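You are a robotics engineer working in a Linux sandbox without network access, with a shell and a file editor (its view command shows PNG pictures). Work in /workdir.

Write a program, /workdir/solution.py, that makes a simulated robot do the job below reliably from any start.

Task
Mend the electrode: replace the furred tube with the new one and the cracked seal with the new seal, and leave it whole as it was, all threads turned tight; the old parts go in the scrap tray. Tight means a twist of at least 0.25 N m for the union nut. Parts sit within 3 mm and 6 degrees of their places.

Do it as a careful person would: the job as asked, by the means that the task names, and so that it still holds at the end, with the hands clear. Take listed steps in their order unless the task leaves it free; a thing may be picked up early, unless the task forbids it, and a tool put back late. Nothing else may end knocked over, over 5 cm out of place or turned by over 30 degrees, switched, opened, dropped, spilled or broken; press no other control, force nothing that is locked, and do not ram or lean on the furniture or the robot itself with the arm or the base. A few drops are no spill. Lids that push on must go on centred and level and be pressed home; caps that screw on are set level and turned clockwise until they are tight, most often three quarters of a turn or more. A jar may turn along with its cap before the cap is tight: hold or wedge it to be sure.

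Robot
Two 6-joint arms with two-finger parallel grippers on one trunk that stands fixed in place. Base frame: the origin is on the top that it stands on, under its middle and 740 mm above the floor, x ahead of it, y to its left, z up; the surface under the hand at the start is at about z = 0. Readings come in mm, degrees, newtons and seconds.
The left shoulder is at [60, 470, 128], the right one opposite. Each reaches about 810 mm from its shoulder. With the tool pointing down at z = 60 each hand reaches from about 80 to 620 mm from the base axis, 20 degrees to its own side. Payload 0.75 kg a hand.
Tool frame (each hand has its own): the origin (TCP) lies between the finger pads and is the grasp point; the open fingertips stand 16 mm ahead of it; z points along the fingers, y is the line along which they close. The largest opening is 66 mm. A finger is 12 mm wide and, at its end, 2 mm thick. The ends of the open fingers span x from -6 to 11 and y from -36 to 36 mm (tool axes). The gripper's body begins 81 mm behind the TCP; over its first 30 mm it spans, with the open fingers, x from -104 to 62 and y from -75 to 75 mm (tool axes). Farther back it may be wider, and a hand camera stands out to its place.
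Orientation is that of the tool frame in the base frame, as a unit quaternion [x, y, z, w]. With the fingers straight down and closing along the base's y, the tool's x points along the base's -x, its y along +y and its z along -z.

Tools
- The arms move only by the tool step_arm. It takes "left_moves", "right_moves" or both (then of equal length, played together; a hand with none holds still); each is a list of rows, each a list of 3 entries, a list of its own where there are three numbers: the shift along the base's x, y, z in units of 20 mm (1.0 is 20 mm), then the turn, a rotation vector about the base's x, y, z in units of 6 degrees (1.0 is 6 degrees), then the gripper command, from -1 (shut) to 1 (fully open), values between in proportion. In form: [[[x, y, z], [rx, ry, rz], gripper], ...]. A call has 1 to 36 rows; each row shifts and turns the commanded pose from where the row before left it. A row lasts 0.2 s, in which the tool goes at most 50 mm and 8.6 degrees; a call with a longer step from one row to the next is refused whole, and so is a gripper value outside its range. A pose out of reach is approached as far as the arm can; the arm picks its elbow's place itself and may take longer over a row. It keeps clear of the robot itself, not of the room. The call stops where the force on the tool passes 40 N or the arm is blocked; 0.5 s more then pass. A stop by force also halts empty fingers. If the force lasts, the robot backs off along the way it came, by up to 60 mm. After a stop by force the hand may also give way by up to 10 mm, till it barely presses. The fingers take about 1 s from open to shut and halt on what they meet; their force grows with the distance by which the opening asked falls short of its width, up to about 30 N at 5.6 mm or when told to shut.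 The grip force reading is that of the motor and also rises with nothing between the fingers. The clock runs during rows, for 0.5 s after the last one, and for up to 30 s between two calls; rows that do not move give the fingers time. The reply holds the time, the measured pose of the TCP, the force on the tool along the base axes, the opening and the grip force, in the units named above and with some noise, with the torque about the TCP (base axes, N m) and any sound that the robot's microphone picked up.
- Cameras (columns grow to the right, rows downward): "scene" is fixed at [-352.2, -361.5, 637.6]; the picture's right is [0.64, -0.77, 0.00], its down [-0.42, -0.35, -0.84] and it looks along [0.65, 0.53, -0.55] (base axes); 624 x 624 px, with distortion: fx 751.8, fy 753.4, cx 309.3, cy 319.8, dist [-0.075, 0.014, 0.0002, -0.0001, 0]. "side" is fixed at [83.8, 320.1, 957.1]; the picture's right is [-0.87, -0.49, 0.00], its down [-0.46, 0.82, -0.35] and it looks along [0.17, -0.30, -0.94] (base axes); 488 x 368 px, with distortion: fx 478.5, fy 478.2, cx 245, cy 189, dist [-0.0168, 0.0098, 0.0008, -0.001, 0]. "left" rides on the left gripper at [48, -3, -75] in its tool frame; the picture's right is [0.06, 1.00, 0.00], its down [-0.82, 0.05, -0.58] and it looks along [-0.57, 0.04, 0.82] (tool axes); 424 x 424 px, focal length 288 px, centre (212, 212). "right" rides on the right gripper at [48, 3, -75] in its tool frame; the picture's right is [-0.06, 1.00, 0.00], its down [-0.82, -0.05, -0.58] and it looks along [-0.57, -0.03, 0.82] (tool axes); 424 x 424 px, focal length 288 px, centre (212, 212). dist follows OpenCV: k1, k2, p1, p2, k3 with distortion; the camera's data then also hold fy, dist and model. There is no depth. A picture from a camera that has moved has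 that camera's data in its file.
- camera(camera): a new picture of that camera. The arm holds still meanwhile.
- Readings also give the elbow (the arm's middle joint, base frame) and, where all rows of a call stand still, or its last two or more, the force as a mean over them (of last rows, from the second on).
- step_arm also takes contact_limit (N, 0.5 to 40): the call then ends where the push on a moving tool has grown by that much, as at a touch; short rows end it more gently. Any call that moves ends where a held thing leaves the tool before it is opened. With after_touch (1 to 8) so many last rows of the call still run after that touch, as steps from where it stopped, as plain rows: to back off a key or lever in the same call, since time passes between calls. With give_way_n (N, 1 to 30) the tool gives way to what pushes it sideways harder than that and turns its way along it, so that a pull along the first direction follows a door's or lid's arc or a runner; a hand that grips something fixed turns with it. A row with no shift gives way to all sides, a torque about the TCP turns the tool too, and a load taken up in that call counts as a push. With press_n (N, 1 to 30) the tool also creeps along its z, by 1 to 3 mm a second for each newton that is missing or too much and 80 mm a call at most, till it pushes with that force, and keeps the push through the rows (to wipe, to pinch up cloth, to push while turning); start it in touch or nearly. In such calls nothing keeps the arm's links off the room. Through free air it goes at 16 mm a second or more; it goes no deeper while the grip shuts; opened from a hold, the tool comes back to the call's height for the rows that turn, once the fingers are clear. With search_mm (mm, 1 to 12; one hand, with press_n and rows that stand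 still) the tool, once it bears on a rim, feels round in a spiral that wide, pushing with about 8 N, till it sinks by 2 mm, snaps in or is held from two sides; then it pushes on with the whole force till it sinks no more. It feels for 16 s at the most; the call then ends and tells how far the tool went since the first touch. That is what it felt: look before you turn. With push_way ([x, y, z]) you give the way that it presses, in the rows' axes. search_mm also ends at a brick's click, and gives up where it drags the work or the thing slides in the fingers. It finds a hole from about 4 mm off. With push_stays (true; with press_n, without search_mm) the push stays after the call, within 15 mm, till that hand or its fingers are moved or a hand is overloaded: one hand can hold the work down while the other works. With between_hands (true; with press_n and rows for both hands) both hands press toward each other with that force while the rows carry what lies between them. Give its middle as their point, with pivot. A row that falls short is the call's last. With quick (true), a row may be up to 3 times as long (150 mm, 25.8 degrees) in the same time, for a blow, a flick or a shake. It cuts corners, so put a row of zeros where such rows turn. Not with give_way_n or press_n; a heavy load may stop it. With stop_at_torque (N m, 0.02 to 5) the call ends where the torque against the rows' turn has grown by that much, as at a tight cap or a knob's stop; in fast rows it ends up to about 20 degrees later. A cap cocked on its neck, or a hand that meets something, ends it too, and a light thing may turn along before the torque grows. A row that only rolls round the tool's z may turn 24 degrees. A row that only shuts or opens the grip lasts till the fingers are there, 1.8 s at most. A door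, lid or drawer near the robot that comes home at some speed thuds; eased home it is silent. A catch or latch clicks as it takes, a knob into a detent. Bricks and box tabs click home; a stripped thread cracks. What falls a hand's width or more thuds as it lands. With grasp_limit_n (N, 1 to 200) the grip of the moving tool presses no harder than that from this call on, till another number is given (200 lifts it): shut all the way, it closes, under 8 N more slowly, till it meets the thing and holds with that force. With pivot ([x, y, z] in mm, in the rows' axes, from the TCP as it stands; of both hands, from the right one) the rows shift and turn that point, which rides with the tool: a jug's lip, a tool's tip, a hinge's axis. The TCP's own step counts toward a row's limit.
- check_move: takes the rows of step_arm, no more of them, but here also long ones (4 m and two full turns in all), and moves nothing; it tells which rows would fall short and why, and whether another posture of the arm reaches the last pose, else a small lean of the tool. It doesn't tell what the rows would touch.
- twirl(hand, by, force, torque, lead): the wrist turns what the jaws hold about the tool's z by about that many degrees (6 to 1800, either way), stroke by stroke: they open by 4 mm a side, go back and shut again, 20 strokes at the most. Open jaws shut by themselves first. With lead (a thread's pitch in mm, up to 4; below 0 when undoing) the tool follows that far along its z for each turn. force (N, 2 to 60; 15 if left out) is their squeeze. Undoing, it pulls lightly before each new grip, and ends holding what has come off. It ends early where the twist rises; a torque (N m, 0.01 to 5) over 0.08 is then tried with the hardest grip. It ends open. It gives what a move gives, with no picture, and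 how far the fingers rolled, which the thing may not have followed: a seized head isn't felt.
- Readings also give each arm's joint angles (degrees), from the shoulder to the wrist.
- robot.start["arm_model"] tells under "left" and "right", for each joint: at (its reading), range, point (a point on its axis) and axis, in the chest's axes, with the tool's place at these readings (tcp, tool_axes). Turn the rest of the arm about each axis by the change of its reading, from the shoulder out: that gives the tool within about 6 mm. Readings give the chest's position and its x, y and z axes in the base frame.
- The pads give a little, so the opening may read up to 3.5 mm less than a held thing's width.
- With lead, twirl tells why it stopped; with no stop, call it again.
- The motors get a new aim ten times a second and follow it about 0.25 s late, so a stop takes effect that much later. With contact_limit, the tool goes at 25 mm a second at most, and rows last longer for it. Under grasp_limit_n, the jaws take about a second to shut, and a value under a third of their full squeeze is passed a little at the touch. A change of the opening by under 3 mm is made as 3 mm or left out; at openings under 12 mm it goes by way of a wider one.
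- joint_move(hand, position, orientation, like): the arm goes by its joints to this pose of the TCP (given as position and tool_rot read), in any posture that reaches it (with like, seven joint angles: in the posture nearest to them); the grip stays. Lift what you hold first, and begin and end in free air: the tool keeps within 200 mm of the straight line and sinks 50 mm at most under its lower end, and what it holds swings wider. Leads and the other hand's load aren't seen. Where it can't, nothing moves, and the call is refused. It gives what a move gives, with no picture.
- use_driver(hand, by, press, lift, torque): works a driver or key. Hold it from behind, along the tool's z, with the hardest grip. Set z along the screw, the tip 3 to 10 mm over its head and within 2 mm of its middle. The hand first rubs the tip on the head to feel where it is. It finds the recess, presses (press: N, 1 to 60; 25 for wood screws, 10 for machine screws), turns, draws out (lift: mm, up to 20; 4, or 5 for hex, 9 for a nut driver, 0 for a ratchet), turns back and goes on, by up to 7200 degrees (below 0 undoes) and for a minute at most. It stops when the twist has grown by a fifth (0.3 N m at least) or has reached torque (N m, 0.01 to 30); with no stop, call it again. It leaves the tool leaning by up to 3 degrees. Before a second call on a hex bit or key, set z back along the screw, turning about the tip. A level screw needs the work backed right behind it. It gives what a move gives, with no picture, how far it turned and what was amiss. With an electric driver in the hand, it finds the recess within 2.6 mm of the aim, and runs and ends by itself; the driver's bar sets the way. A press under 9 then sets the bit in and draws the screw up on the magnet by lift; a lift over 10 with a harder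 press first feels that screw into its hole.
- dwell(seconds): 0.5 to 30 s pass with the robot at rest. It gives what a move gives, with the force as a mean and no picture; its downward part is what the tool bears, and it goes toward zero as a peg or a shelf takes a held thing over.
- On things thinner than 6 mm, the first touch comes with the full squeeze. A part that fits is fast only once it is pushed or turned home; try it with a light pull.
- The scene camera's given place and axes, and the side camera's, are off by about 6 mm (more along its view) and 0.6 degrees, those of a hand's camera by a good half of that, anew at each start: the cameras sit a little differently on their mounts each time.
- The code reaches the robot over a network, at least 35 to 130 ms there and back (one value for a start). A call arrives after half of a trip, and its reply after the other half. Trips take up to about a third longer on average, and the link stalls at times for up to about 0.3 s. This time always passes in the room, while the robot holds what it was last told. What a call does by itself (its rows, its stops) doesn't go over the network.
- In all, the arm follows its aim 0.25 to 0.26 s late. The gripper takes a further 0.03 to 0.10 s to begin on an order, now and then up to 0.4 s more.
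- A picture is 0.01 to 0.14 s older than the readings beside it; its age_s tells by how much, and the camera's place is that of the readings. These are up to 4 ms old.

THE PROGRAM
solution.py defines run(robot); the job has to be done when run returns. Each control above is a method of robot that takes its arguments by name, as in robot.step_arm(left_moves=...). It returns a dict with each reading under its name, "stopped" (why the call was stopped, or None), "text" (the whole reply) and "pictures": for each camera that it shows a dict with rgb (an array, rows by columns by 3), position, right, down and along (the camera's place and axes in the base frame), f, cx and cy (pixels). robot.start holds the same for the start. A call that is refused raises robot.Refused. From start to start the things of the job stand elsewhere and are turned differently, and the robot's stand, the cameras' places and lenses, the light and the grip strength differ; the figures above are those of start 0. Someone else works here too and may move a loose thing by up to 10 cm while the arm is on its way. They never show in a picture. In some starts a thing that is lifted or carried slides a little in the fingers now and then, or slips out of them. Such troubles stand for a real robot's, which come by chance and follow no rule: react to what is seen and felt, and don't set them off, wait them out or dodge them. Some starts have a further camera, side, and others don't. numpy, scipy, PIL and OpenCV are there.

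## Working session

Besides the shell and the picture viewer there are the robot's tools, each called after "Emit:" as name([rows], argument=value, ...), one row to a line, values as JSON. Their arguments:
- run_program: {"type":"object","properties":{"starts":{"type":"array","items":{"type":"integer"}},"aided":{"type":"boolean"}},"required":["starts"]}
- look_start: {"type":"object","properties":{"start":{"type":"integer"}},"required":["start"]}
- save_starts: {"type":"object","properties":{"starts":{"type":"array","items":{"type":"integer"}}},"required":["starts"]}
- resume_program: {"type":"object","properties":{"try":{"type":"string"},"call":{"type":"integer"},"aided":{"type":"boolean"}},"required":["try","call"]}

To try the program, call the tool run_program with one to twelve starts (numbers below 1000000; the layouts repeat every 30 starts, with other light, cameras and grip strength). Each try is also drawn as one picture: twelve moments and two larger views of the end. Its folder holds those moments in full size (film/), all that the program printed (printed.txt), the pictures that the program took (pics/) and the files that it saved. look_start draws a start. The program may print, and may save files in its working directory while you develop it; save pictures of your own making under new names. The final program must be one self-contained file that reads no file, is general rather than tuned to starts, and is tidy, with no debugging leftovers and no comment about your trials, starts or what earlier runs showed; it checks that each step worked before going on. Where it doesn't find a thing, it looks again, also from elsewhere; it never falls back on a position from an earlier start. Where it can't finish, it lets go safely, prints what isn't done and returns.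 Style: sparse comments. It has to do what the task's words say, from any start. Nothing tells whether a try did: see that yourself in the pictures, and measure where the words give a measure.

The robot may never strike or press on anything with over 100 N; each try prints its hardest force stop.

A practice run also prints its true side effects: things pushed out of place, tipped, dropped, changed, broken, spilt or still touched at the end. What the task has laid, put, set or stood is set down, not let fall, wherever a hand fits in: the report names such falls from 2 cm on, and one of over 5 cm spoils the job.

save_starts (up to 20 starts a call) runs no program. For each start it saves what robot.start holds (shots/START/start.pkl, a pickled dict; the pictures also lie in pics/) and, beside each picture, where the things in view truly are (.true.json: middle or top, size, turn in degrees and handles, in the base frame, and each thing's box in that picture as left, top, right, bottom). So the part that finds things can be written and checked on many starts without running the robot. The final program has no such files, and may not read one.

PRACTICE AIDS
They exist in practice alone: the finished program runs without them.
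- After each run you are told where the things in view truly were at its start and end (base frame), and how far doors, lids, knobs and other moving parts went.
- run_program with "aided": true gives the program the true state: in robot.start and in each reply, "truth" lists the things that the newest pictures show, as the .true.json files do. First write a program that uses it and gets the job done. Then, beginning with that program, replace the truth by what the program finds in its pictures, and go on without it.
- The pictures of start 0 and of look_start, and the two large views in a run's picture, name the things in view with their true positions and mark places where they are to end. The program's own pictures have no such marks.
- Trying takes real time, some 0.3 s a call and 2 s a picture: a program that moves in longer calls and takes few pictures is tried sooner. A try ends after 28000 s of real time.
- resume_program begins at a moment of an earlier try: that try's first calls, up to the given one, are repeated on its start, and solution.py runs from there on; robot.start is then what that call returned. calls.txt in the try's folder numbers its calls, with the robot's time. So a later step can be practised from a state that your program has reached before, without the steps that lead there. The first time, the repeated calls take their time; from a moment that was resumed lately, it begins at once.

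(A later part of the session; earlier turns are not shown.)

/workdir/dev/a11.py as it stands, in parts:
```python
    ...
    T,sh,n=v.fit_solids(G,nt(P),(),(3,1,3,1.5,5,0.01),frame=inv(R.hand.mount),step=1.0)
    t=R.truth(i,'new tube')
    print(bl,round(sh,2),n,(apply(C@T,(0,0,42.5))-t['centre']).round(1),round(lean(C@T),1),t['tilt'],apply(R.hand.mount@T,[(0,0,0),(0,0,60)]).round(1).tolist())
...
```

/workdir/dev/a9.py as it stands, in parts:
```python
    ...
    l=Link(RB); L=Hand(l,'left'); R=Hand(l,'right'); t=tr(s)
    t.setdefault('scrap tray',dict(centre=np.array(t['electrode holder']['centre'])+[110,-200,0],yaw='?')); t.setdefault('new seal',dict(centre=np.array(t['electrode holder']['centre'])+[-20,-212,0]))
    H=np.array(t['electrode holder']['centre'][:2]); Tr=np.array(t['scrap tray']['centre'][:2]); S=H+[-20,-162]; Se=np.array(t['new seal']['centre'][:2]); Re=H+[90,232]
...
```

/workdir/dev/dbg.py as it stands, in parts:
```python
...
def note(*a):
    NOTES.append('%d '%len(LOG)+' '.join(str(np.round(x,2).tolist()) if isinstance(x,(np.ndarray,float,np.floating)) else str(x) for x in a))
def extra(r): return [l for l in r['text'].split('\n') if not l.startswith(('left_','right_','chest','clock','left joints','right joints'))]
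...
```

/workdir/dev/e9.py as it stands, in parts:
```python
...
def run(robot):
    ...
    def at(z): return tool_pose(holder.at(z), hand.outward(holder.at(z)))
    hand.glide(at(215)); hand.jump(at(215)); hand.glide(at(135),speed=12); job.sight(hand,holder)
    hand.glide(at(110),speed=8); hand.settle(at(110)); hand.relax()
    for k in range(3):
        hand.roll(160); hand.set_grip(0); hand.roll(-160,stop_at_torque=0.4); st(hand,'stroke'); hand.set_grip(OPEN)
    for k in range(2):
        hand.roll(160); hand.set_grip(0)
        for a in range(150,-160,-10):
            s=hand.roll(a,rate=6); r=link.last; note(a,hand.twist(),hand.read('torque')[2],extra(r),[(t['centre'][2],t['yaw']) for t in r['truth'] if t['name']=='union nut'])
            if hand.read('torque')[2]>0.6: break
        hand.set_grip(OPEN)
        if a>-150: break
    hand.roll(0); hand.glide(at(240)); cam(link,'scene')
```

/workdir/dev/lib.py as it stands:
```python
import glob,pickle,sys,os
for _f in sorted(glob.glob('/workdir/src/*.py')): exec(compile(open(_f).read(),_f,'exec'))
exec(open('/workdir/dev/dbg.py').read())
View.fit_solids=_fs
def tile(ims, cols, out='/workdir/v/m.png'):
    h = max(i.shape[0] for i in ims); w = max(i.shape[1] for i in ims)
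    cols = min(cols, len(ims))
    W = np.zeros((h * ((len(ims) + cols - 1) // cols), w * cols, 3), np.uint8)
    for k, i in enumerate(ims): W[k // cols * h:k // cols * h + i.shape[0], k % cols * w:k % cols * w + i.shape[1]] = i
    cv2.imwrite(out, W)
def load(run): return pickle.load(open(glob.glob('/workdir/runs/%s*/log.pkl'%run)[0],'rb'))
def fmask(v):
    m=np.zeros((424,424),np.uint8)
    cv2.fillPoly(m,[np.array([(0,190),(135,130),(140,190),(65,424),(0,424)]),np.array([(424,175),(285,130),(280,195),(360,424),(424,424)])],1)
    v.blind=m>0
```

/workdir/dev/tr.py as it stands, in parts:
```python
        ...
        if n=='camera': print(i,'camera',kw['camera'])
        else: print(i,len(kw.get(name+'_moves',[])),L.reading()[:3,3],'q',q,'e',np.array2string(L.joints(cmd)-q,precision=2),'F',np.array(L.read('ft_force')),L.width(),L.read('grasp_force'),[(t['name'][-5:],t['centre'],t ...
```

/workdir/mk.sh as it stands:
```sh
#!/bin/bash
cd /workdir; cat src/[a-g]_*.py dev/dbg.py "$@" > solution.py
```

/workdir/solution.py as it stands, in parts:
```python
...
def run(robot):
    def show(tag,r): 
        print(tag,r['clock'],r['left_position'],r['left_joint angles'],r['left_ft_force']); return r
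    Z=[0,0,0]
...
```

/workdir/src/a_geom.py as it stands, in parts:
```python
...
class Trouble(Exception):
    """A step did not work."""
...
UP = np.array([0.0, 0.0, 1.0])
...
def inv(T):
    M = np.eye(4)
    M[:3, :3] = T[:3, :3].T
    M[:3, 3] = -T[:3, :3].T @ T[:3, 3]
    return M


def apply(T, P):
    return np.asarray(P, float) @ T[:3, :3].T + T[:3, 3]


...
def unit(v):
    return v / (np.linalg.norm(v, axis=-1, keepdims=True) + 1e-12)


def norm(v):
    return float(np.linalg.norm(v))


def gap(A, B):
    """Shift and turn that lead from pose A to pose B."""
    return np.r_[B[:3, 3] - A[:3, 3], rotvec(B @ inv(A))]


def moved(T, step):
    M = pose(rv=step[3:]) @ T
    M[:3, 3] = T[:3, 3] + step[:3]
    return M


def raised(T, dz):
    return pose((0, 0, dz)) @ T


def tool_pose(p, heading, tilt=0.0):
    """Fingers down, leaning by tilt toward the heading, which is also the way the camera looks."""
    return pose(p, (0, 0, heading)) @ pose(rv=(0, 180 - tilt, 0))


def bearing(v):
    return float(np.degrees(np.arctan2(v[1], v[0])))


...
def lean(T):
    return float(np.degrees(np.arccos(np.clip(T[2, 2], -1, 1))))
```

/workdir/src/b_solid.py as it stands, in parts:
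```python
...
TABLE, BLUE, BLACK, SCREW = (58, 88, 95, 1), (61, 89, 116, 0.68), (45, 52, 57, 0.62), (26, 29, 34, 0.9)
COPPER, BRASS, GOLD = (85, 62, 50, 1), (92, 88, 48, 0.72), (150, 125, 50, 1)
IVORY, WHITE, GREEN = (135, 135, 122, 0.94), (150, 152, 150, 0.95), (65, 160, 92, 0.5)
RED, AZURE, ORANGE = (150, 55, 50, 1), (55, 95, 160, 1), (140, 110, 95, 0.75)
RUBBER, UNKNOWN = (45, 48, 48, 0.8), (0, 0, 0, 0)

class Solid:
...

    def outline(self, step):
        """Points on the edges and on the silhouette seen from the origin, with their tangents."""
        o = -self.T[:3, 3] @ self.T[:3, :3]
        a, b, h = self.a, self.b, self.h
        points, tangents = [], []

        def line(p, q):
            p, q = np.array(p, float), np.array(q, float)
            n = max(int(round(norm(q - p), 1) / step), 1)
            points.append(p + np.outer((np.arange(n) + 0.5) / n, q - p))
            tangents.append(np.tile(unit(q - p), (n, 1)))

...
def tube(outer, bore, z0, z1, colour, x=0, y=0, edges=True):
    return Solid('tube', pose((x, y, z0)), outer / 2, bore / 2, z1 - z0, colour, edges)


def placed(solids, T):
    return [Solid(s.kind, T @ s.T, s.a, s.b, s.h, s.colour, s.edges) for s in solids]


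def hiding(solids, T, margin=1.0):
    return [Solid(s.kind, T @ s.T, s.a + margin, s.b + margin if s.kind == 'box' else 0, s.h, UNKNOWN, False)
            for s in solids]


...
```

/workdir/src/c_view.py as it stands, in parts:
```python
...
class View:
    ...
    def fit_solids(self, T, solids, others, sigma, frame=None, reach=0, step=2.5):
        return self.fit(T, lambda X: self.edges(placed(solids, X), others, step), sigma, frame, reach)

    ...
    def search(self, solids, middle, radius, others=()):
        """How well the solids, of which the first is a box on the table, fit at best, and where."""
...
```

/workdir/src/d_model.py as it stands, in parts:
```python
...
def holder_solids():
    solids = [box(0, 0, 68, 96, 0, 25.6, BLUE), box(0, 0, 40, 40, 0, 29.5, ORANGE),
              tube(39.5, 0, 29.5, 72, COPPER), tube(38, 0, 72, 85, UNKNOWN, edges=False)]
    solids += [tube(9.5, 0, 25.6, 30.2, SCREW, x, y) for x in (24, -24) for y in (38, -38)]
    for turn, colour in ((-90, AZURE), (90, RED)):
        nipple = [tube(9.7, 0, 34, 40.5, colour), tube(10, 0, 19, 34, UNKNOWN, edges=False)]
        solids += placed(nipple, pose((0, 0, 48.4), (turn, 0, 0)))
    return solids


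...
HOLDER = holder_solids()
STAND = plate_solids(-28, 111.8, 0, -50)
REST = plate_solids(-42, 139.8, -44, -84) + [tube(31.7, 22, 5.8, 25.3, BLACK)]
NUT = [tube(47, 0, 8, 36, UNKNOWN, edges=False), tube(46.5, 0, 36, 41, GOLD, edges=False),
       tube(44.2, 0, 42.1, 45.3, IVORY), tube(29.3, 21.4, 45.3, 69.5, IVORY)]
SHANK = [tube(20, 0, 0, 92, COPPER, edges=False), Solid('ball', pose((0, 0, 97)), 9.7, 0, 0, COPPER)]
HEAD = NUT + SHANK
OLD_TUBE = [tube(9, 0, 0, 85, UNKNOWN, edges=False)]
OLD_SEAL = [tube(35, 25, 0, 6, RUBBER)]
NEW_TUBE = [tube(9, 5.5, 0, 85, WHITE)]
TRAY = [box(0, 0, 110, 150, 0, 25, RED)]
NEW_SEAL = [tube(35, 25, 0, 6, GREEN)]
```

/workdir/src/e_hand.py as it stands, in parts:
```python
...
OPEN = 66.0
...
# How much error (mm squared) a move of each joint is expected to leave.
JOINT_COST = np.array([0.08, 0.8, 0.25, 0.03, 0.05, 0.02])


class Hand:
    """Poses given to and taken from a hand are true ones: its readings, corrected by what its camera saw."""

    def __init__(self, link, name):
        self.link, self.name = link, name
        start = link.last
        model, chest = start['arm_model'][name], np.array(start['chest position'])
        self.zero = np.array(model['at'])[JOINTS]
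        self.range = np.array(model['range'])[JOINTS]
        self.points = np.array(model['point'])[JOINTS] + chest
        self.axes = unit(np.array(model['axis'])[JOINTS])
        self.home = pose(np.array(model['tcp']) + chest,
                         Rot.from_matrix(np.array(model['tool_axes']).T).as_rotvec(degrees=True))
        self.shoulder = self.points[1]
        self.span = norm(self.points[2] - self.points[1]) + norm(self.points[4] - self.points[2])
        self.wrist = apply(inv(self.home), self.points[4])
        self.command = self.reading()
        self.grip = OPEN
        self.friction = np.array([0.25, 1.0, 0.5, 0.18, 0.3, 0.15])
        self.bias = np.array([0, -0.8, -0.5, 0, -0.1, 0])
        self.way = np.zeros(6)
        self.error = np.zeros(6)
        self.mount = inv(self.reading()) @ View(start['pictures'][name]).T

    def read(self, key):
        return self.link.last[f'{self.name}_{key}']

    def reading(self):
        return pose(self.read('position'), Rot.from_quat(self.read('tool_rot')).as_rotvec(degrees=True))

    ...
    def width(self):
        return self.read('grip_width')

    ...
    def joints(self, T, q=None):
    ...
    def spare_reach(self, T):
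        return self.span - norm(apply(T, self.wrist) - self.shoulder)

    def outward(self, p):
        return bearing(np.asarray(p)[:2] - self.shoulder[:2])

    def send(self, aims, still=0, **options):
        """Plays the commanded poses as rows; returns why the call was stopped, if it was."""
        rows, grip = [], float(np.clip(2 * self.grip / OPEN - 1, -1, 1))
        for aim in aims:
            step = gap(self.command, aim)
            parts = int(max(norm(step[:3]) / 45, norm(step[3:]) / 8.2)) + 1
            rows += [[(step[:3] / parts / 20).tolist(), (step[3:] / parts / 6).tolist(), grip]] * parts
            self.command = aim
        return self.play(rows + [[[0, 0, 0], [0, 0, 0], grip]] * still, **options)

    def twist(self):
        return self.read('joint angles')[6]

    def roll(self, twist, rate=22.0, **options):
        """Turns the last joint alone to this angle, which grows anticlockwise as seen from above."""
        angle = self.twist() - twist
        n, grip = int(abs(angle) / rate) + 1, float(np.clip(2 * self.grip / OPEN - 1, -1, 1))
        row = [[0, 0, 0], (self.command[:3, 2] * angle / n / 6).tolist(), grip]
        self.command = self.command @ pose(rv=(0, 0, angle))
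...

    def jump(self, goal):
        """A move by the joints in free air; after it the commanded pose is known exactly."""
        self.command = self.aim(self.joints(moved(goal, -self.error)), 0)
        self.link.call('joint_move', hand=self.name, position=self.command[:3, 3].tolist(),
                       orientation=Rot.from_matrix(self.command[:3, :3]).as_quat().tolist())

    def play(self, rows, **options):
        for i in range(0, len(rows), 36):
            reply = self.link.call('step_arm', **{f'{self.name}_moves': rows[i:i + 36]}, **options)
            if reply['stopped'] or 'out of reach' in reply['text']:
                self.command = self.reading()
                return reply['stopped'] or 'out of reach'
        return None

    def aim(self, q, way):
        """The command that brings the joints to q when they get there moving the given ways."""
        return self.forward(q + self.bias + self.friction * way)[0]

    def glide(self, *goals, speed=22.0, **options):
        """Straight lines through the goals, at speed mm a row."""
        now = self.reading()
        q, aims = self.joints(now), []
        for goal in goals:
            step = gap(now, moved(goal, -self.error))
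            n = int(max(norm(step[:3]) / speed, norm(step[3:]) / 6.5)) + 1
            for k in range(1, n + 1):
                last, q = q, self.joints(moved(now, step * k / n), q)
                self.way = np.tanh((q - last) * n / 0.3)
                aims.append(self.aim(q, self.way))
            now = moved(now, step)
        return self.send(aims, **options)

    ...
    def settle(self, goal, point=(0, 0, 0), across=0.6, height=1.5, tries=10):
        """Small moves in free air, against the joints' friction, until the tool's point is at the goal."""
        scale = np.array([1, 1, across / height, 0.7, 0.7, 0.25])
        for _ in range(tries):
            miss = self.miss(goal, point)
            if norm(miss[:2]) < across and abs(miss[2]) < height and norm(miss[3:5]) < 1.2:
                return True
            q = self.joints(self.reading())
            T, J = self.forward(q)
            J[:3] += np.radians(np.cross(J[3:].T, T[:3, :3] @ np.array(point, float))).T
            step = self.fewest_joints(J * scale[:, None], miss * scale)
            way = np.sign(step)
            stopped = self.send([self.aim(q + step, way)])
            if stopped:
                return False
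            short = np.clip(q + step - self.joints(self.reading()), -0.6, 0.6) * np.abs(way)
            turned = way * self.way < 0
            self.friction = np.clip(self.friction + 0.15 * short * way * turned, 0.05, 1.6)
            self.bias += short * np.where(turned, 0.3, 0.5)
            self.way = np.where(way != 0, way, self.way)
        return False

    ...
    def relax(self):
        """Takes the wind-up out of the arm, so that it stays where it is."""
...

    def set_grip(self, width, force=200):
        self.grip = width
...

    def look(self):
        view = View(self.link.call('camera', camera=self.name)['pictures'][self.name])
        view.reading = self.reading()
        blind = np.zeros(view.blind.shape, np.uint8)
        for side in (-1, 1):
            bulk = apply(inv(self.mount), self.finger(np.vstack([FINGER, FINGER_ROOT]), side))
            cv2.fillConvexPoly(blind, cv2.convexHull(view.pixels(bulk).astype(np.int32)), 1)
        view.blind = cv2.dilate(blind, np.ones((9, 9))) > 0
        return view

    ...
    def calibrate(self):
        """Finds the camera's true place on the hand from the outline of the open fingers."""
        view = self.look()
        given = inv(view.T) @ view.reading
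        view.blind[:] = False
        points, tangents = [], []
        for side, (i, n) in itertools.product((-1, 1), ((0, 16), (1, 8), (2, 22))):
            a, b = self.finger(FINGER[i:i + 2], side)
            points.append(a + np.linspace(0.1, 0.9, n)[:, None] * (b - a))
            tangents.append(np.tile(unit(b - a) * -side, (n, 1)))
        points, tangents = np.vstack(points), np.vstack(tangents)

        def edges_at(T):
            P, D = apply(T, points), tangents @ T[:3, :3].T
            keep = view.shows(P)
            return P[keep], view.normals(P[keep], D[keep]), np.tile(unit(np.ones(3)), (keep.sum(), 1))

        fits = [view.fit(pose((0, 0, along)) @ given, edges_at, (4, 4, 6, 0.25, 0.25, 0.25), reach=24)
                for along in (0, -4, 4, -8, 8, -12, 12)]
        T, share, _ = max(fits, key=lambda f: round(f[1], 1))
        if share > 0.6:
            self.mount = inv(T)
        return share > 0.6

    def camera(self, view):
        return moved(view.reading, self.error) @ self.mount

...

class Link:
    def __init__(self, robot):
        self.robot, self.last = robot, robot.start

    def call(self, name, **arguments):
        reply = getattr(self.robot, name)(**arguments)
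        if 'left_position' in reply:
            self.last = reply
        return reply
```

View /workdir/v/m.png

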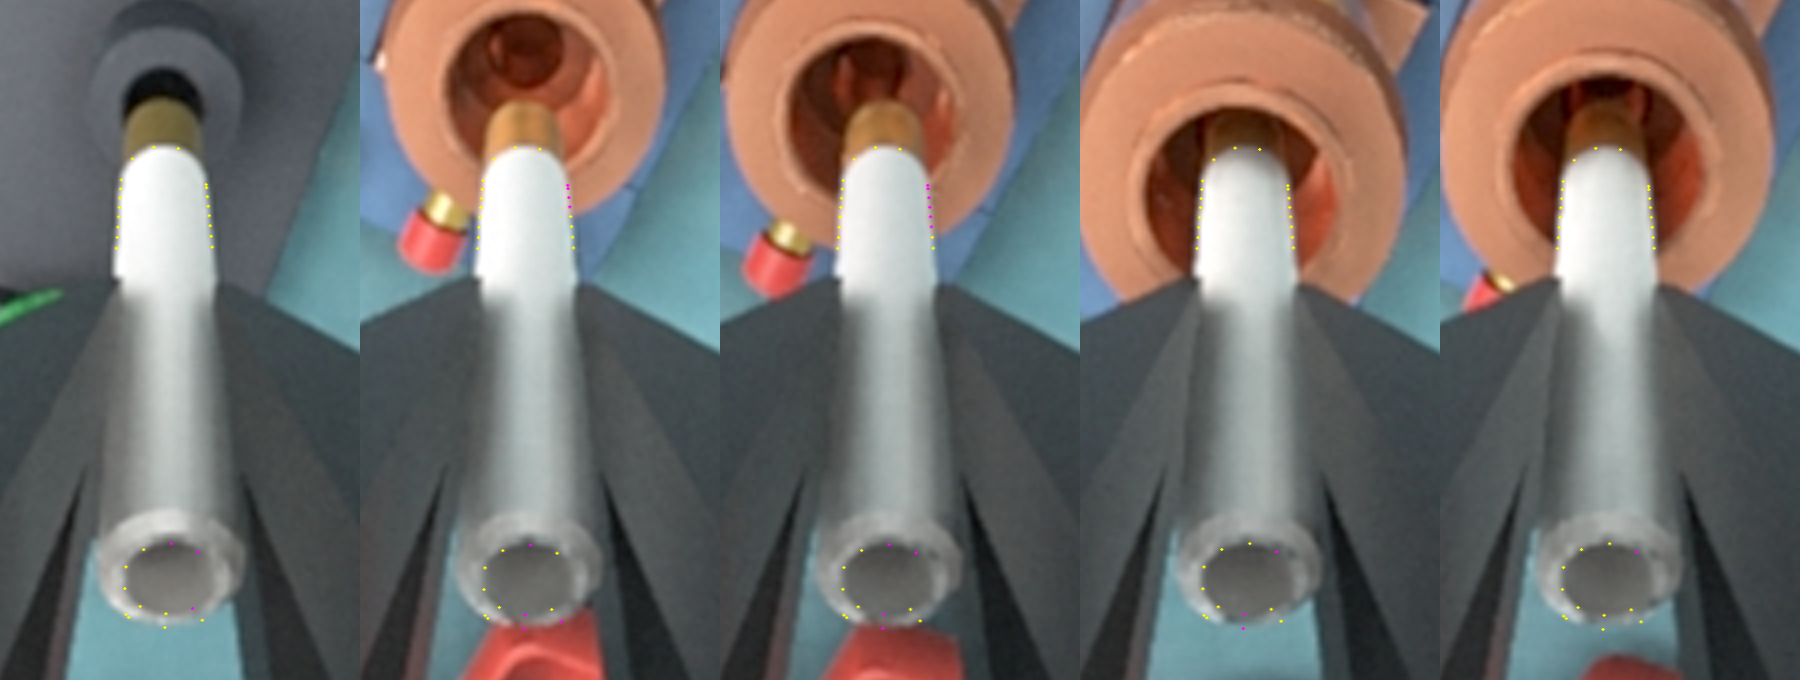

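```bash
cd /workdir; cp -r src src_old; python - <<'E'
s=open('src/b_solid.py').read()
s=s.replace("RUBBER, UNKNOWN = (45, 48, 48, 0.8), (0, 0, 0, 0)","PINK, BORE, RUBBER, UNKNOWN = (140, 105, 85, 1), (50, 25, 15, 1), (45, 48, 48, 0.8), (0, 0, 0, 0)")
s=s.replace("(92, 88, 48, 0.72)","(110, 85, 35, 1)").replace("(150, 152, 150, 0.95)","(150, 152, 150, 1)")
s=s.replace('''    def outline(self, step):''','''    def distance(self, P):
        p = apply(inv(self.T), P)
        if self.kind == 'box':
            across = np.linalg.norm(np.maximum(np.abs(p[:, :2]) - (self.a, self.b), 0), axis=1)
        else:
            across = np.maximum(np.hypot(p[:, 0], p[:, 1]) - self.a, 0)
        return float(np.hypot(across, np.maximum(np.abs(p[:, 2] - self.h / 2) - self.h / 2, 0)).min())

    def outline(self, step):''')
open('src/b_solid.py','w').write(s)
s=open('src/d_model.py').read()
s=s.replace("tube(39.5, 0, 29.5, 72, COPPER), tube(38, 0, 72, 85, UNKNOWN, edges=False)]","tube(39.5, 0, 29.5, 72, COPPER), tube(36.2, 20.5, 72, 82, PINK), tube(24.5, 20.5, 82, 85, PINK),\n              tube(20.8, 0, 72, 80, BORE, edges=False)]")
s=s.replace("NEW_TUBE = [tube(9, 5.5, 0, 85, WHITE)]","NEW_TUBE = [tube(8.4, 0, 0, 18, BRASS, edges=False), tube(9.1, 5.5, 18, 84, WHITE), tube(7.8, 5.5, 84, 85, WHITE)]")
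s=s.replace("NEW_SEAL = [tube(35, 25, 0, 6, GREEN)]","NEW_SEAL = [tube(34.9, 25.2, 0, 5.8, GREEN)]")
open('src/d_model.py','w').write(s)
s=open('src/a_geom.py').read()
s=s.replace('''def bearing(v):''','''def standing(foot, heading, axis=UP):
    """The pose of a round thing with its foot here and its z along the axis."""
    turn = np.cross(UP, axis)
    return pose(foot, unit(turn) * np.degrees(np.arctan2(norm(turn), axis[2]))) @ pose(rv=(0, 0, heading))


def toward(heading):
    return np.array([np.cos(np.radians(heading)), np.sin(np.radians(heading)), 0])


def bearing(v):''')
open('src/a_geom.py','w').write(s)

s=open('src/e_hand.py').read()
s=s.replace('''JOINT_COST = np.array([0.08, 0.8, 0.25, 0.03, 0.05, 0.02])
''','''JOINT_COST = np.array([0.08, 0.8, 0.25, 0.03, 0.05, 0.02])
# How far (degrees) a joint's command leads it at rest, and how much more it takes to move it.
BIAS, FRICTION = np.array([0, -0.8, -0.5, 0, -0.1, 0]), np.array([0.25, 1.0, 0.5, 0.18, 0.3, 0.15])
BODY = np.array(list(itertools.product(np.linspace(-104, 70, 12), np.linspace(-75, 75, 11), (-81, -110))))
''')
s=s.replace('''        self.friction = np.array([0.25, 1.0, 0.5, 0.18, 0.3, 0.15])
        self.bias = np.array([0, -0.8, -0.5, 0, -0.1, 0])
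        self.way = np.zeros(6)
''','''        self.bias, self.friction, self.way = BIAS, FRICTION, np.zeros(6)
''')
s=s.replace('''    def outward(self, p):''','''    def within_reach(self, T):
        """The pose, leant outward as far as it takes to reach it."""
        axis = np.cross(toward(self.outward(T[:3, 3])), UP)
        for more in range(45):
            leant = moved(T, np.r_[0, 0, 0, axis * more])
            if self.spare_reach(leant) > 16:
                return leant
        raise Trouble('a place is out of reach')

    def bulk(self, T, opening):
        """Points on the fingers and the body, for the tool at T."""
        fingers = [(x, side * (opening / 2 + y), z) for side in (-1, 1) for z in (16, 8, 0, -15, -35, -60)
                   for x in (-2 + 0.35 * (z - 16), 9 - 0.15 * (z - 16)) for y in (0, 2 - 0.45 * (z - 16))]
        return apply(T, np.vstack([fingers, BODY]))

    def outward(self, p):''')
s=s.replace("self.command = self.aim(self.joints(moved(goal, -self.error)), 0)","self.command = self.aim(self.joints(self.within_reach(moved(goal, -self.error))), 0)")
s=s.replace('''            if reply['stopped'] or 'out of reach' in reply['text']:
                self.command = self.reading()
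                return reply['stopped'] or 'out of reach'
        return None
''','''            if reply['stopped'] or 'out of reach' in reply['text']:
                self.command = self.reading()
                if reply['stopped'] and {'stop_at_torque', 'contact_limit'} & set(options):
                    return True
                raise Trouble(reply['stopped'] or 'a place is out of reach')
        return False
''')
s=s.replace('"""Plays the commanded poses as rows; returns why the call was stopped, if it was."""','"""Plays the commanded poses as rows; tells whether a limit that was asked for ended the call."""')
s=s.replace("step = gap(now, moved(goal, -self.error))","step = gap(now, self.within_reach(moved(goal, -self.error)))")
s=s.replace('''            stopped = self.send([self.aim(q + step, way)])
            if stopped:
                return False
''','''            self.send([self.aim(q + step, way)])
''')
s=s.replace('''            self.friction = np.clip(self.friction + 0.15 * short * way * turned, 0.05, 1.6)
            self.bias += short * np.where(turned, 0.3, 0.5)
''','''            self.friction = np.clip(self.friction + 0.15 * short * way * turned, 0.4 * FRICTION, 2 * FRICTION)
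            self.bias = np.clip(self.bias + short * np.where(turned, 0.3, 0.5), BIAS - 1.2 * FRICTION, BIAS + FRICTION)
''')
s=s.replace('''        view.reading = self.reading()
''','''        view.reading, view.given = self.reading(), view.T
        view.T = self.pose() @ self.mount
''')
s=s.replace("given = inv(view.T) @ view.reading","given = inv(view.given) @ view.reading")
i=s.index('    def camera(self, view)'); j=s.index('class Link')
s=s[:i]+'''    def correct(self, view, T):
        """Takes T as the true pose of the camera that took the picture."""
        view.T = T
        self.error = gap(view.reading, T @ inv(self.mount))


'''+'''class Link:
    def __init__(self, robot):
        self.robot, self.last, self.sounds = robot, robot.start, []

    def call(self, name, **arguments):
        try:
            reply = getattr(self.robot, name)(**arguments)
        except self.robot.Refused as refusal:
            raise Trouble(f'{name} was refused: {refusal}')
        if 'left_position' in reply:
            self.last = reply
        self.sounds += [line for line in reply['text'].splitlines() if line.startswith('heard')]
        return reply

    def heard(self, sound):
        """Whether the sound came since it was last asked for."""
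        before, self.sounds = self.sounds, [line for line in self.sounds if sound not in line]
        return len(before) > len(self.sounds)


'''
open('src/e_hand.py','w').write(s)
E
cat > src/f_grasp.py <<'E'
# ---------------------------------------------------------------- places and grasps

class Site:
    """A fixture, and the loose things that are known to sit on it."""

    def __init__(self, name, solids):
        self.name, self.fixed, self.loose = name, solids, {}
        self.T, self.errors = None, {}

    def solids(self):
        return placed(self.fixed + [s for group in self.loose.values() for s in group], self.T)

    def put(self, part, z, y=0, play=0):
        T = pose((0, y, z))
        self.loose[part] = hiding(part.solids, T, play) if play else placed(part.solids, T)

    def at(self, z, y=0):
        return apply(self.T, (0, y, z))

    def middle(self):
        return apply(self.T, self.fixed[0].T[:3, 3])

    def reversed(self):
        slab = self.fixed[0].T
        return self.T @ slab @ pose(rv=(0, 0, 180)) @ inv(slab)


class Part:
    """A round thing that is gripped at this height over its foot, at this depth along the fingers."""

    def __init__(self, name, solids, width, force, height, depth):
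        self.name, self.solids, self.width, self.force = name, solids, width, force
        self.height, self.pad = height, np.array([3.4, 0, depth])


class Grasp:
    """G is the part's pose in the tool's frame."""

    def __init__(self, hand, part, tilt):
        self.hand, self.part, self.tilt = hand, part, tilt
        self.G = inv(tool_pose((0, 0, part.height), 0, tilt) @ pose(-part.pad))

    def tool(self, foot, heading=None, axis=UP):
        """The tool's pose for the part standing with its foot here."""
        return standing(foot, self.hand.outward(foot) if heading is None else heading, axis) @ inv(self.G)

    def pose(self):
        return self.hand.pose() @ self.G

    def foot(self):
        return self.pose()[:3, 3]

    def holds(self):
        return self.hand.grip == 0 and abs(self.hand.width() - self.part.width) < 3.5

    def check(self):
        if not self.holds():
            raise Trouble(f'the {self.part.name} is not in the fingers')

    def refit(self, view):
        """Finds how the part lies in the fingers; tells whether it was seen there."""
        C, pad, fits = inv(self.hand.mount), pose(self.part.pad), []
        for slide, swing in itertools.product((0, 4, -4, 8), (0, 6, -6, 12, -12)):
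            G = pad @ pose(rv=(0, swing, 0)) @ inv(pad) @ self.G @ pose((0, 0, -slide))
            fits.append(view.fit_solids(C @ G, self.part.solids, (), (3, 1, 3, 1.5, 5, 0.5), frame=C @ pad, step=1.2))
            if fits[-1][1] > 0.7:
                break
        T, share, _ = max(fits, key=lambda f: f[1])
        note('held', len(fits), share, gap(self.G, self.hand.mount @ T))
        if share > 0.45:
            G = self.hand.mount @ T
            self.G = G @ pose(rv=(0, 0, bearing(inv(G)[:3, :3] @ np.cross(G[:3, 2], [0, -1, 0]) * -1)))
        return share > 0.45


E
cat > src/g_job.py <<'E'
# ---------------------------------------------------------------- the job

# Heights of a part's foot above the table.
HEAD_SEAT, TUBE_SEAT, SEAL_SEAT, PLATE, RAILS, TRAY_FLOOR = 66, 40, 82, 5.8, 14, 4
NUT_TRAVEL, NUT_GRIP, CLEAR, OVER_ELECTRODE = 7, 110, 140, 215
SEAL_PLACE = -50
TIGHT = 0.45

ELECTRODE_HEAD = Part('head', HEAD, 19.2, 200, 89, 11)
UNION_NUT = Part('union nut', NUT, 47.2, 200, 0, 0)
FURRED_TUBE = Part('furred tube', OLD_TUBE, 7.8, 200, 60, 11)
CRACKED_SEAL = Part('cracked seal', OLD_SEAL, 34.3, 8, 3.5, 13)
FRESH_TUBE = Part('new tube', NEW_TUBE, 7.8, 200, 58, 11)
FRESH_SEAL = Part('new seal', NEW_SEAL, 34.3, 8, 3.5, 13)


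class Job:
    def __init__(self, robot):
        self.link = Link(robot)
        self.hands = [Hand(self.link, 'left'), Hand(self.link, 'right')]
        self.holder, self.stand = Site('holder', HOLDER), Site('stand', STAND)
        self.rest, self.tray = Site('rest', REST), Site('tray', TRAY)
        self.active = self.held = self.main = None

    # -------- looking

    def park(self, hand, radius=240, swing=35):
        side = np.sign(hand.shoulder[1])
        hand.jump(tool_pose(hand.shoulder * [1, 1, 0] + radius * toward(-swing * side) + 320 * UP, -swing * side))

    def fixed_views(self):
        names = [name for name in self.link.robot.start['pictures'] if name not in ('left', 'right')]
        return [View(self.link.call('camera', camera=name)['pictures'][name]) for name in names]

    def more_views(self):
        for (radius, swing), hand in itertools.product(((240, 35), (330, 50), (280, 75), (400, 80)), self.hands):
            self.park(hand, radius, swing)
            yield hand.look()
            self.park(hand)

    def find(self, site, views):
        best = 0.0, None
        for view in itertools.chain(views, self.more_views()):
            solids = site.fixed + [s for group in site.loose.values() for s in group]
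            best = max(best, view.search(solids, (280, 0), 480), key=lambda b: b[0])
            note('find', site.name, best[0])
            if best[0] > 0.7:
                break
        if best[0] < 0.5:
            raise Trouble(f'the {site.name} was not found')
        site.T, site.errors = best[1], {}

    def survey(self):
        self.holder.put(ELECTRODE_HEAD, HEAD_SEAT)
        self.stand.put(FRESH_TUBE, PLATE)
        for hand in self.hands:
            self.park(hand)
            if not hand.calibrate():
                self.park(hand, 280, 75)
                hand.calibrate()
                self.park(hand)
        views = self.fixed_views()
        for site in (self.holder, self.stand, self.tray, self.rest):
            self.find(site, views)
        for hand in self.hands:
            self.park(hand)
        self.stand.put(FRESH_SEAL, RAILS, SEAL_PLACE, play=10)
        self.main = self.plan(ELECTRODE_HEAD, [self.holder.at(CLEAR), self.rest.at(CLEAR)]).hand

    def occluders(self, view):
        if not self.held:
            return []
        self.held.check()
        if self.held.part.solids[-1].edges and not self.held.refit(view):
            raise Trouble(f'the {self.held.part.name} is not seen in the fingers')
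        return hiding(self.held.part.solids, inv(self.held.hand.mount) @ self.held.G)

    def sight(self, site):
        """Corrects the active hand's pose by the fixture in its picture."""
        hand = self.active
        view = hand.look()
        others = self.occluders(view)
        for reach in (0, 36):
            T, share, count = view.fit_solids(inv(view.T), site.solids(), others, (6, 6, 6, 2, 2, 2), reach=reach)
            if share > 0.6 and count > 50:
                hand.correct(view, inv(T))
                site.errors[hand] = hand.error
                note('sight', site.name, reach, share, count, hand.error, self.held.foot() if self.held else '', seen(self))
                return view
        raise Trouble(f'lost sight of the {site.name}')

    def lock_on(self, site):
        """The active hand's first close look at a fixture, which may be some centimetres off or reversed."""
        hand = self.active
        view = hand.look()
        others, solids, fits = self.occluders(view), placed(site.solids(), inv(site.T)), []
        for W, along in itertools.product([site.T] if site.errors else [site.T, site.reversed()], (0, -15, 15)):
            T = inv(view.T) @ W
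            T[:3, 3] += along * unit(T[:3, 3])
            fits.append(view.fit_solids(T, solids, others, (9, 9, 9, 3, 3, 3), reach=70))
        T, share, count = max(fits, key=lambda f: f[1] * f[2])
        note('lock', site.name, [(round(f[1], 2), f[2]) for f in fits])
        if share < 0.55 or count < 50:
            raise Trouble(f'lost sight of the {site.name}')
        if not site.errors:
            W = view.T @ T
            eye = view.T[:3, 3] * [1, 1, 0]
            level = pose(rv=(0, 0, bearing(W[:3, 0])))
            site.T = pose(eye - (level @ inv(T))[:3, 3] * [1, 1, 0]) @ level
        hand.correct(view, site.T @ inv(T))
        site.errors[hand] = hand.error
        note('locked', site.T[:3, 3], bearing(site.T[:3, 0]), hand.error)

    # -------- moving

    def plan(self, part, feet, least=0, hands=None):
        """The hand and the least tilt with which a part is brought to these places well within reach."""
        for tilt, hand in itertools.product(range(least, 45), hands or self.hands):
            grasp = Grasp(hand, part, tilt)
            if all(hand.spare_reach(grasp.tool(foot)) > 45 for foot in feet):
                return grasp
        raise Trouble(f'the {part.name} is out of reach')

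    def clearance(self, hand, T, opening, sites):
        points = hand.bulk(T, opening)
        return min(solid.distance(points) for site in sites for solid in site.solids())

    def use(self, hand):
        if self.active not in (None, hand):
            self.rise()
            self.park(self.active)
        self.active = hand

    def headroom(self):
        """The least height of the tool at which it and its load pass over everything."""
        hang = self.held.G[2, 3] if self.held else 16
        return max(hang, 16) + (OVER_ELECTRODE - 16 if ELECTRODE_HEAD in self.holder.loose else CLEAR)

    def rise(self):
        now = self.active.pose()
        if now[2, 3] < self.headroom() - 5:
            self.active.glide(raised(now, self.headroom() - now[2, 3]), speed=14)

    def travel(self, goal):
        self.rise()
        self.active.glide(raised(goal, max(self.headroom() - goal[2, 3], 0)))
        if goal[2, 3] < self.headroom():
            self.active.glide(goal, speed=14)

    def arrive(self, site, goal, back):
        """Brings the tool to where it is drawn back from the goal along its axis, and looks."""
        hand = self.active
        hand.error = site.errors.get(hand, hand.error)
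        hand.bias, hand.friction = BIAS, FRICTION
        view_pose = goal @ pose((0, 0, -back))
        if hand not in site.errors:
            self.travel(view_pose @ pose((0, 0, -max(self.headroom() - view_pose[2, 3], 0))))
            self.lock_on(site)
            return False
        self.travel(view_pose)
        return self.sight(site)

    def approach(self, site, goal_of, back):
        while not (view := self.arrive(site, goal_of(), back)):
            pass
        return view

    def take(self, grasp, site, where):
        """Grips a part that has the pose where; the tool starts above it."""
        hand, part = self.active, grasp.part
        goal = where @ inv(grasp.G)
        hand.glide(raised(goal, 40), raised(goal, 12), speed=10)
        self.sight(site)
        hand.grip = part.width + 16
        hand.glide(goal, speed=4)
        hand.settle(goal, part.pad, across=1.3, height=1.2)
        miss = hand.miss(goal, part.pad)
        note('take', part.name, miss)
        if norm(miss[:2]) > 3 or abs(miss[2]) > 2.5:
            raise Trouble(f'the hand does not come to the {part.name}')
        hand.relax()
        hand.set_grip(0, min(part.force, 12))
        if part.force > 12:
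            hand.set_grip(0, part.force)
        note('took', hand.width(), hand.read('grasp_force'), hand.miss(goal, part.pad), seen(self))
        grasp.G = inv(hand.pose()) @ where
        grasp.G[1, 3] -= apply(grasp.G, (0, 0, part.height))[1]
        grasp.check()
        self.held = grasp
        site.loose.pop(part, None)

    def lower(self, site, seat, offset=(0, 0, 0), step=4.0):
        """Lowers the held part step by step along the fixture's axis, until it goes no deeper."""
        grasp, stalls = self.held, 0
        while stalls < 2:
            z = grasp.foot()[2]
            goal = max(z - step - 2 * stalls, seat - 1.5)
            self.active.glide(grasp.tool(site.at(goal) + offset), speed=4)
            note('lower', grasp.foot() - site.at(0), lean(grasp.pose()), np.array(self.active.read('ft_force')), seen(self))
            if grasp.foot()[2] < seat + 0.8:
                break
            stalls = stalls + 1 if grasp.foot()[2] > z - 0.7 else 0
        return grasp.foot()[2]

    def line_up(self, site, z, offset=(0, 0, 0), across=0.7):
        grasp, hand = self.held, self.active
        for _ in range(3):
            hand.settle(grasp.tool(site.at(z) + offset), grasp.G[:3, 3], across=across, height=2)
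            self.sight(site)
            if norm((grasp.foot() - site.at(z) - offset)[:2]) < across + 0.5 and lean(grasp.pose()) < 2.5:
                break

    def insert(self, site, entry, seat, slack):
        """Lines the held part up with its foot at the entry's height, and lowers it to its seat."""
        grasp, hand = self.held, self.active
        for k in range(7):
            offset = toward(137 * k) * min(0.6 * k, 1.5)
            hand.glide(grasp.tool(site.at(entry) + offset), speed=6)
            self.sight(site)
            self.line_up(site, entry, offset)
            if self.lower(site, seat, offset) < seat + slack:
                return
        raise Trouble(f'the {grasp.part.name} does not go into the {site.name}')

    def let_go(self, opening=OPEN):
        self.active.relax()
        self.active.set_grip(self.held.part.width + 8, 200)
        self.held = None
        if opening > self.active.grip:
            self.active.set_grip(opening)

    def upright(self, site, z, y=0):
        return standing(site.at(z, y), self.active.outward(site.at(z, y)))

    # -------- the union nut

    def onto_nut(self):
        self.use(self.main)
        hand, holder = self.main, self.holder

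        def at(z):
            return tool_pose(holder.at(z), hand.outward(holder.at(z)))

        hand.set_grip(OPEN)
        self.approach(holder, lambda: at(NUT_GRIP), OVER_ELECTRODE - NUT_GRIP)
        hand.jump(at(OVER_ELECTRODE))
        hand.glide(at(OVER_ELECTRODE - 20), at(135), speed=12)
        self.sight(holder)
        hand.glide(at(NUT_GRIP), speed=6)
        hand.settle(at(NUT_GRIP))
        hand.relax()

    def grip_nut(self, twist):
        hand = self.main
        hand.roll(twist)
        hand.set_grip(0)
        if abs(hand.width() - UNION_NUT.width) > 3.5:
            raise Trouble('the union nut is not in the fingers')

    def undo_nut(self):
        hand, holder = self.main, self.holder
        self.onto_nut()
        for _ in range(5):
            self.grip_nut(-160)
            hand.roll(160)
            hand.set_grip(OPEN)
        hand.roll(0)
        holder.loose[ELECTRODE_HEAD] = placed(NUT, pose((0, 0, HEAD_SEAT + NUT_TRAVEL))) + placed(SHANK, pose((0, 0, HEAD_SEAT)))

    def tighten_nut(self):
        hand, holder = self.main, self.holder
        self.onto_nut()
        for stroke in range(8):
            self.grip_nut(160)
            if stroke < 3:
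                tight = hand.roll(-160, stop_at_torque=TIGHT)
            else:
                for a in range(150, -161, -10):
                    hand.roll(a, rate=6)
                    note(a, hand.twist(), hand.read('torque')[2], extra(self.link.last), seen(self))
                    tight = hand.read('torque')[2] > 0.6
                    if tight:
                        break
            note('stroke', tight, hand.twist(), np.array(hand.read('torque')), seen(self))
            hand.set_grip(OPEN)
            if tight:
                break
        hand.roll(0)
        self.rise()
        self.park(hand)

    # -------- the head

    def head_grasp(self):
        self.use(self.main)
        return self.plan(ELECTRODE_HEAD, [self.holder.at(131)], 12, [self.main])

    def park_head(self):
        grasp, hand, holder, rest = self.head_grasp(), self.main, self.holder, self.rest
        self.take(grasp, holder, self.upright(holder, HEAD_SEAT))
        hand.glide(grasp.tool(holder.at(90)), speed=5)
        hand.glide(grasp.tool(holder.at(CLEAR)), speed=10)
        holder.put(FURRED_TUBE, TUBE_SEAT, play=2)
        holder.put(CRACKED_SEAL, SEAL_SEAT)
        self.approach(rest, lambda: grasp.tool(rest.at(31)), 30)
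        self.insert(rest, 31, PLATE, 3)
        self.let_go()
        rest.put(ELECTRODE_HEAD, PLATE, play=3)

    def look_at_rest(self):
        self.use(self.main)
        grasp = self.head_grasp()
        self.approach(self.rest, lambda: grasp.tool(self.rest.at(31)), 20)

    def return_head(self):
        grasp, hand, holder, rest = self.head_grasp(), self.main, self.holder, self.rest
        hand.set_grip(OPEN)
        view = self.approach(rest, lambda: grasp.tool(rest.at(PLATE)), 45)
        where = self.spot(view, ELECTRODE_HEAD, self.upright(rest, PLATE), (1.5, 1.5, 0.3, 2, 2, 0.01), rest)
        self.take(grasp, rest, where)
        hand.glide(grasp.tool(rest.at(40)), speed=5)
        self.approach(holder, lambda: grasp.tool(holder.at(131)), 14)
        hand.glide(grasp.tool(holder.at(132)), speed=6)
        self.line_up(holder, 131)
        if self.lower(holder, 92, step=7) > 96:
            raise Trouble('the head does not go over the tube')
        self.insert(holder, 91, HEAD_SEAT, 2.5)
        self.let_go()
        holder.loose = {ELECTRODE_HEAD: placed(NUT, pose((0, 0, HEAD_SEAT + NUT_TRAVEL))) + placed(SHANK, pose((0, 0, HEAD_SEAT)))}

    def spot(self, view, part, guess, sigma, site, reach=0):
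        """The pose of a loose part in a close view."""
        others = [s for other, group in site.loose.items() if other is not part for s in group]
        others = placed(site.fixed + others, inv(view.T) @ site.T)
        T = inv(view.T) @ guess
        T, share, count = view.fit_solids(T, part.solids, others, sigma, frame=T, reach=reach, step=1.5)
        note('spot', part.name, share, count, (view.T @ T)[:3, 3] - site.at(0), lean(view.T @ T), seen(self))
        if share < 0.5:
            raise Trouble(f'the {part.name} is not where it was')
        W = view.T @ T
        return standing(W[:3, 3], self.active.outward(W[:3, 3]), W[:3, 2])

    # -------- the old parts

    def over_tray(self):
        """Looks at the tray from above it, until it is seen to stay where it is."""
        hand, tray = self.active, self.tray
        for _ in range(4):
            middle = tray.at(12)
            self.travel(tool_pose(middle, hand.outward(middle), 25) @ pose((0, 0, -215)))
            view = hand.look()
            quality, T = view.search(TRAY, middle, 130, self.occluders(view))
            note('tray', quality, T[:3, 3] if quality else '', seen(self, 'tray'))
            if quality < 0.4:
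                raise Trouble('lost sight of the tray')
            tray.T = T
            if norm(tray.at(12) - middle) < 20:
                return

    def tube_lay(self, hand):
        """The heading and the place in the tray at which this hand lays the tube down."""
        tray = self.tray
        outward = hand.outward(tray.at(0))
        off = (bearing(tray.T[:3, 1]) - outward + 90) % 180 - 90
        heading = outward + off - np.clip(off, -20, 20)

        def room(x):
            T = tool_pose(apply(tray.T, (x, 0, 30)) - 25 * toward(heading), heading, 35)
            return self.clearance(hand, T, 20, (self.stand, self.holder, self.rest))

        return heading, max((-14, 14), key=room)

    def scrap_tube(self):
        holder, tray = self.holder, self.tray
        grasp = self.plan(FURRED_TUBE, [holder.at(TUBE_SEAT), tray.at(0) * 0.9 + holder.at(0) * 0.1])
        hand = grasp.hand
        self.use(hand)
        hand.set_grip(OPEN)
        self.approach(holder, lambda: grasp.tool(holder.at(TUBE_SEAT)), 55)
        self.take(grasp, holder, self.upright(holder, TUBE_SEAT))
        hand.glide(grasp.tool(holder.at(95)), speed=8)
        self.over_tray()
        heading, self.tube_side = self.tube_lay(hand)
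        end = apply(tray.T, (self.tube_side, 0, TRAY_FLOOR + 3)) + 42 * toward(heading)

        def tool(angle, tilt, lift):
            pad = end + FURRED_TUBE.height * (UP * np.cos(np.radians(angle)) - toward(heading) * np.sin(np.radians(angle)))
            return tool_pose(pad + lift * UP, heading, tilt) @ pose(-FURRED_TUBE.pad)

        tilts = range(max(grasp.tilt + 15, 28), 60)
        tilt = next((t for t in tilts if hand.spare_reach(tool(t - grasp.tilt, t, 10)) > 25), 60)
        first = tilt - grasp.tilt
        hand.glide(tool(first, tilt, 70) @ pose((0, 0, -30)), tool(first, tilt, 15))
        hand.glide(*[tool(angle, tilt, -3) for angle in np.linspace(first, 78, 6)], speed=5)
        note('laid', hand.width(), hand.pose()[:3, 3], tool(78, tilt, -3)[:3, 3], seen(self, 'furred', 'tray'))
        grasp.check()
        self.let_go(0)
        hand.glide(hand.pose() @ pose((0, 0, -50)), speed=10)

    def scrap_seal(self):
        holder, tray = self.holder, self.tray
        grasp = self.plan(CRACKED_SEAL, [holder.at(SEAL_SEAT), tray.at(0) * 0.9 + holder.at(0) * 0.1])
        hand = grasp.hand
        self.use(hand)
        hand.set_grip(OPEN)
        self.approach(holder, lambda: grasp.tool(holder.at(SEAL_SEAT)), 50)
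        self.take(grasp, holder, self.upright(holder, SEAL_SEAT))
        hand.glide(grasp.tool(holder.at(100)), speed=5)
        old = tray.T
        self.over_tray()
        side = -np.sign(self.tube_side * (old[:3, 0] @ tray.T[:3, 0]))
        place = min((apply(tray.T, (15 * side, y, TRAY_FLOOR)) for y in (-25, 25)), key=lambda p: norm(p - hand.shoulder))
        hand.glide(grasp.tool(place + 45 * UP))
        hand.glide(grasp.tool(place + 2 * UP), speed=5)
        note('laid', hand.width(), grasp.foot(), seen(self, 'cracked', 'furred', 'tray'))
        grasp.check()
        self.let_go(0)
        hand.glide(raised(hand.pose(), 40), speed=10)

    # -------- the new parts

    def fit_tube(self):
        holder, stand = self.holder, self.stand
        grasp = self.plan(FRESH_TUBE, [holder.at(70), stand.at(PLATE)])
        hand = grasp.hand
        self.use(hand)
        hand.set_grip(OPEN)
        self.approach(stand, lambda: grasp.tool(stand.at(PLATE)), 60)
        self.take(grasp, stand, self.upright(stand, PLATE))
        hand.glide(grasp.tool(stand.at(35)), speed=6)
        self.approach(holder, lambda: grasp.tool(holder.at(92)), 14)
        hand.glide(grasp.tool(holder.at(95)), speed=6)
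        self.line_up(holder, 93, across=1.5)
        self.insert(holder, 70, TUBE_SEAT, 4)
        self.let_go()
        holder.put(FRESH_TUBE, TUBE_SEAT, play=2)
        hand.glide(raised(hand.pose(), 50), speed=10)
        self.spot(self.sight(holder), FRESH_TUBE, self.upright(holder, TUBE_SEAT), (0.5, 0.5, 5, 2, 2, 0.01), holder)

    def fit_seal(self):
        holder, stand = self.holder, self.stand
        grasp = self.plan(FRESH_SEAL, [holder.at(86), stand.at(RAILS, SEAL_PLACE)])
        hand = grasp.hand
        self.use(hand)
        hand.set_grip(OPEN)
        view = self.approach(stand, lambda: grasp.tool(stand.at(RAILS, SEAL_PLACE)), 70)
        where = self.spot(view, FRESH_SEAL, self.upright(stand, RAILS, SEAL_PLACE), (8, 8, 4, 8, 8, 0.01), stand, 36)
        self.take(grasp, stand, where)
        hand.glide(raised(hand.pose(), 20), speed=6)
        self.approach(holder, lambda: grasp.tool(holder.at(132)), 14)
        hand.glide(grasp.tool(holder.at(134)), speed=6)
        self.line_up(holder, 133, across=2)
        self.insert(holder, 88, SEAL_SEAT, 1.5)
        self.let_go()
        holder.put(FRESH_SEAL, SEAL_SEAT, play=2)
        hand.glide(raised(hand.pose(), 20), speed=6)
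        self.spot(self.sight(holder), FRESH_SEAL, self.upright(holder, SEAL_SEAT), (3, 3, 3, 6, 6, 0.01), holder)


E
cat > dev/e10.py <<'E'
_c2=Link.call
def _seen(self,name,**kw):
    r=_c2(self,name,**kw)
    if 'truth' in r:
        if not hasattr(self,'known'): self.known={}
        for t in r['truth']:
            if 'centre' in t: self.known[t['name']]=t
    if 'heard' in r['text']: note('HEARD',[l for l in r['text'].split('\n') if 'heard' in l])
    return r
Link.call=_seen
def seen(job,*names):
    K=getattr(job.link,'known',{})
    if not names:
        names={'head':('shank',),}.get(job.held.part.name,(job.held.part.name,)) if job.held else ('nut','new')
    return ' '.join('%s%s t%s'%(n.split()[-1],[int(x) for x in t['centre']],t['tilt']) for n,t in K.items() if any(k in n for k in names))
@wrapped
def run(robot):
    job=Job(robot)
    for step in (job.survey,job.look_at_rest,job.undo_nut,job.park_head,job.scrap_tube,job.scrap_seal,job.fit_tube,job.fit_seal,job.return_head,job.tighten_nut):
        note('=====',step.__name__,job.link.last['clock']); step()
    print('done')
E
python - <<'E'
s=open('/workdir/src/f_grasp.py').read()
s=s.replace("self.G = G @ pose(rv=(0, 0, bearing(inv(G)[:3, :3] @ np.cross(G[:3, 2], [0, -1, 0]) * -1)))","self.G = G @ pose(rv=(0, 0, bearing(G[1, :3]) - 90))")
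open('/workdir/src/f_grasp.py','w').write(s)
E
./mk.sh dev/e10.py; python -c "
import ast;ast.parse(open('/workdir/solution.py').read())"; cd dev; python -c "
from lib import *
print(Grasp(None,FRESH_SEAL,10).G.round(2), bearing(Grasp(None,FRESH_SEAL,10).G[1,:3]))"
```

```text
[[-0.98  0.   -0.17  4.01]
 [ 0.    1.    0.    0.  ]
 [ 0.17  0.   -0.98 16.45]
 [ 0.    0.    0.    1.  ]] 90.0
```

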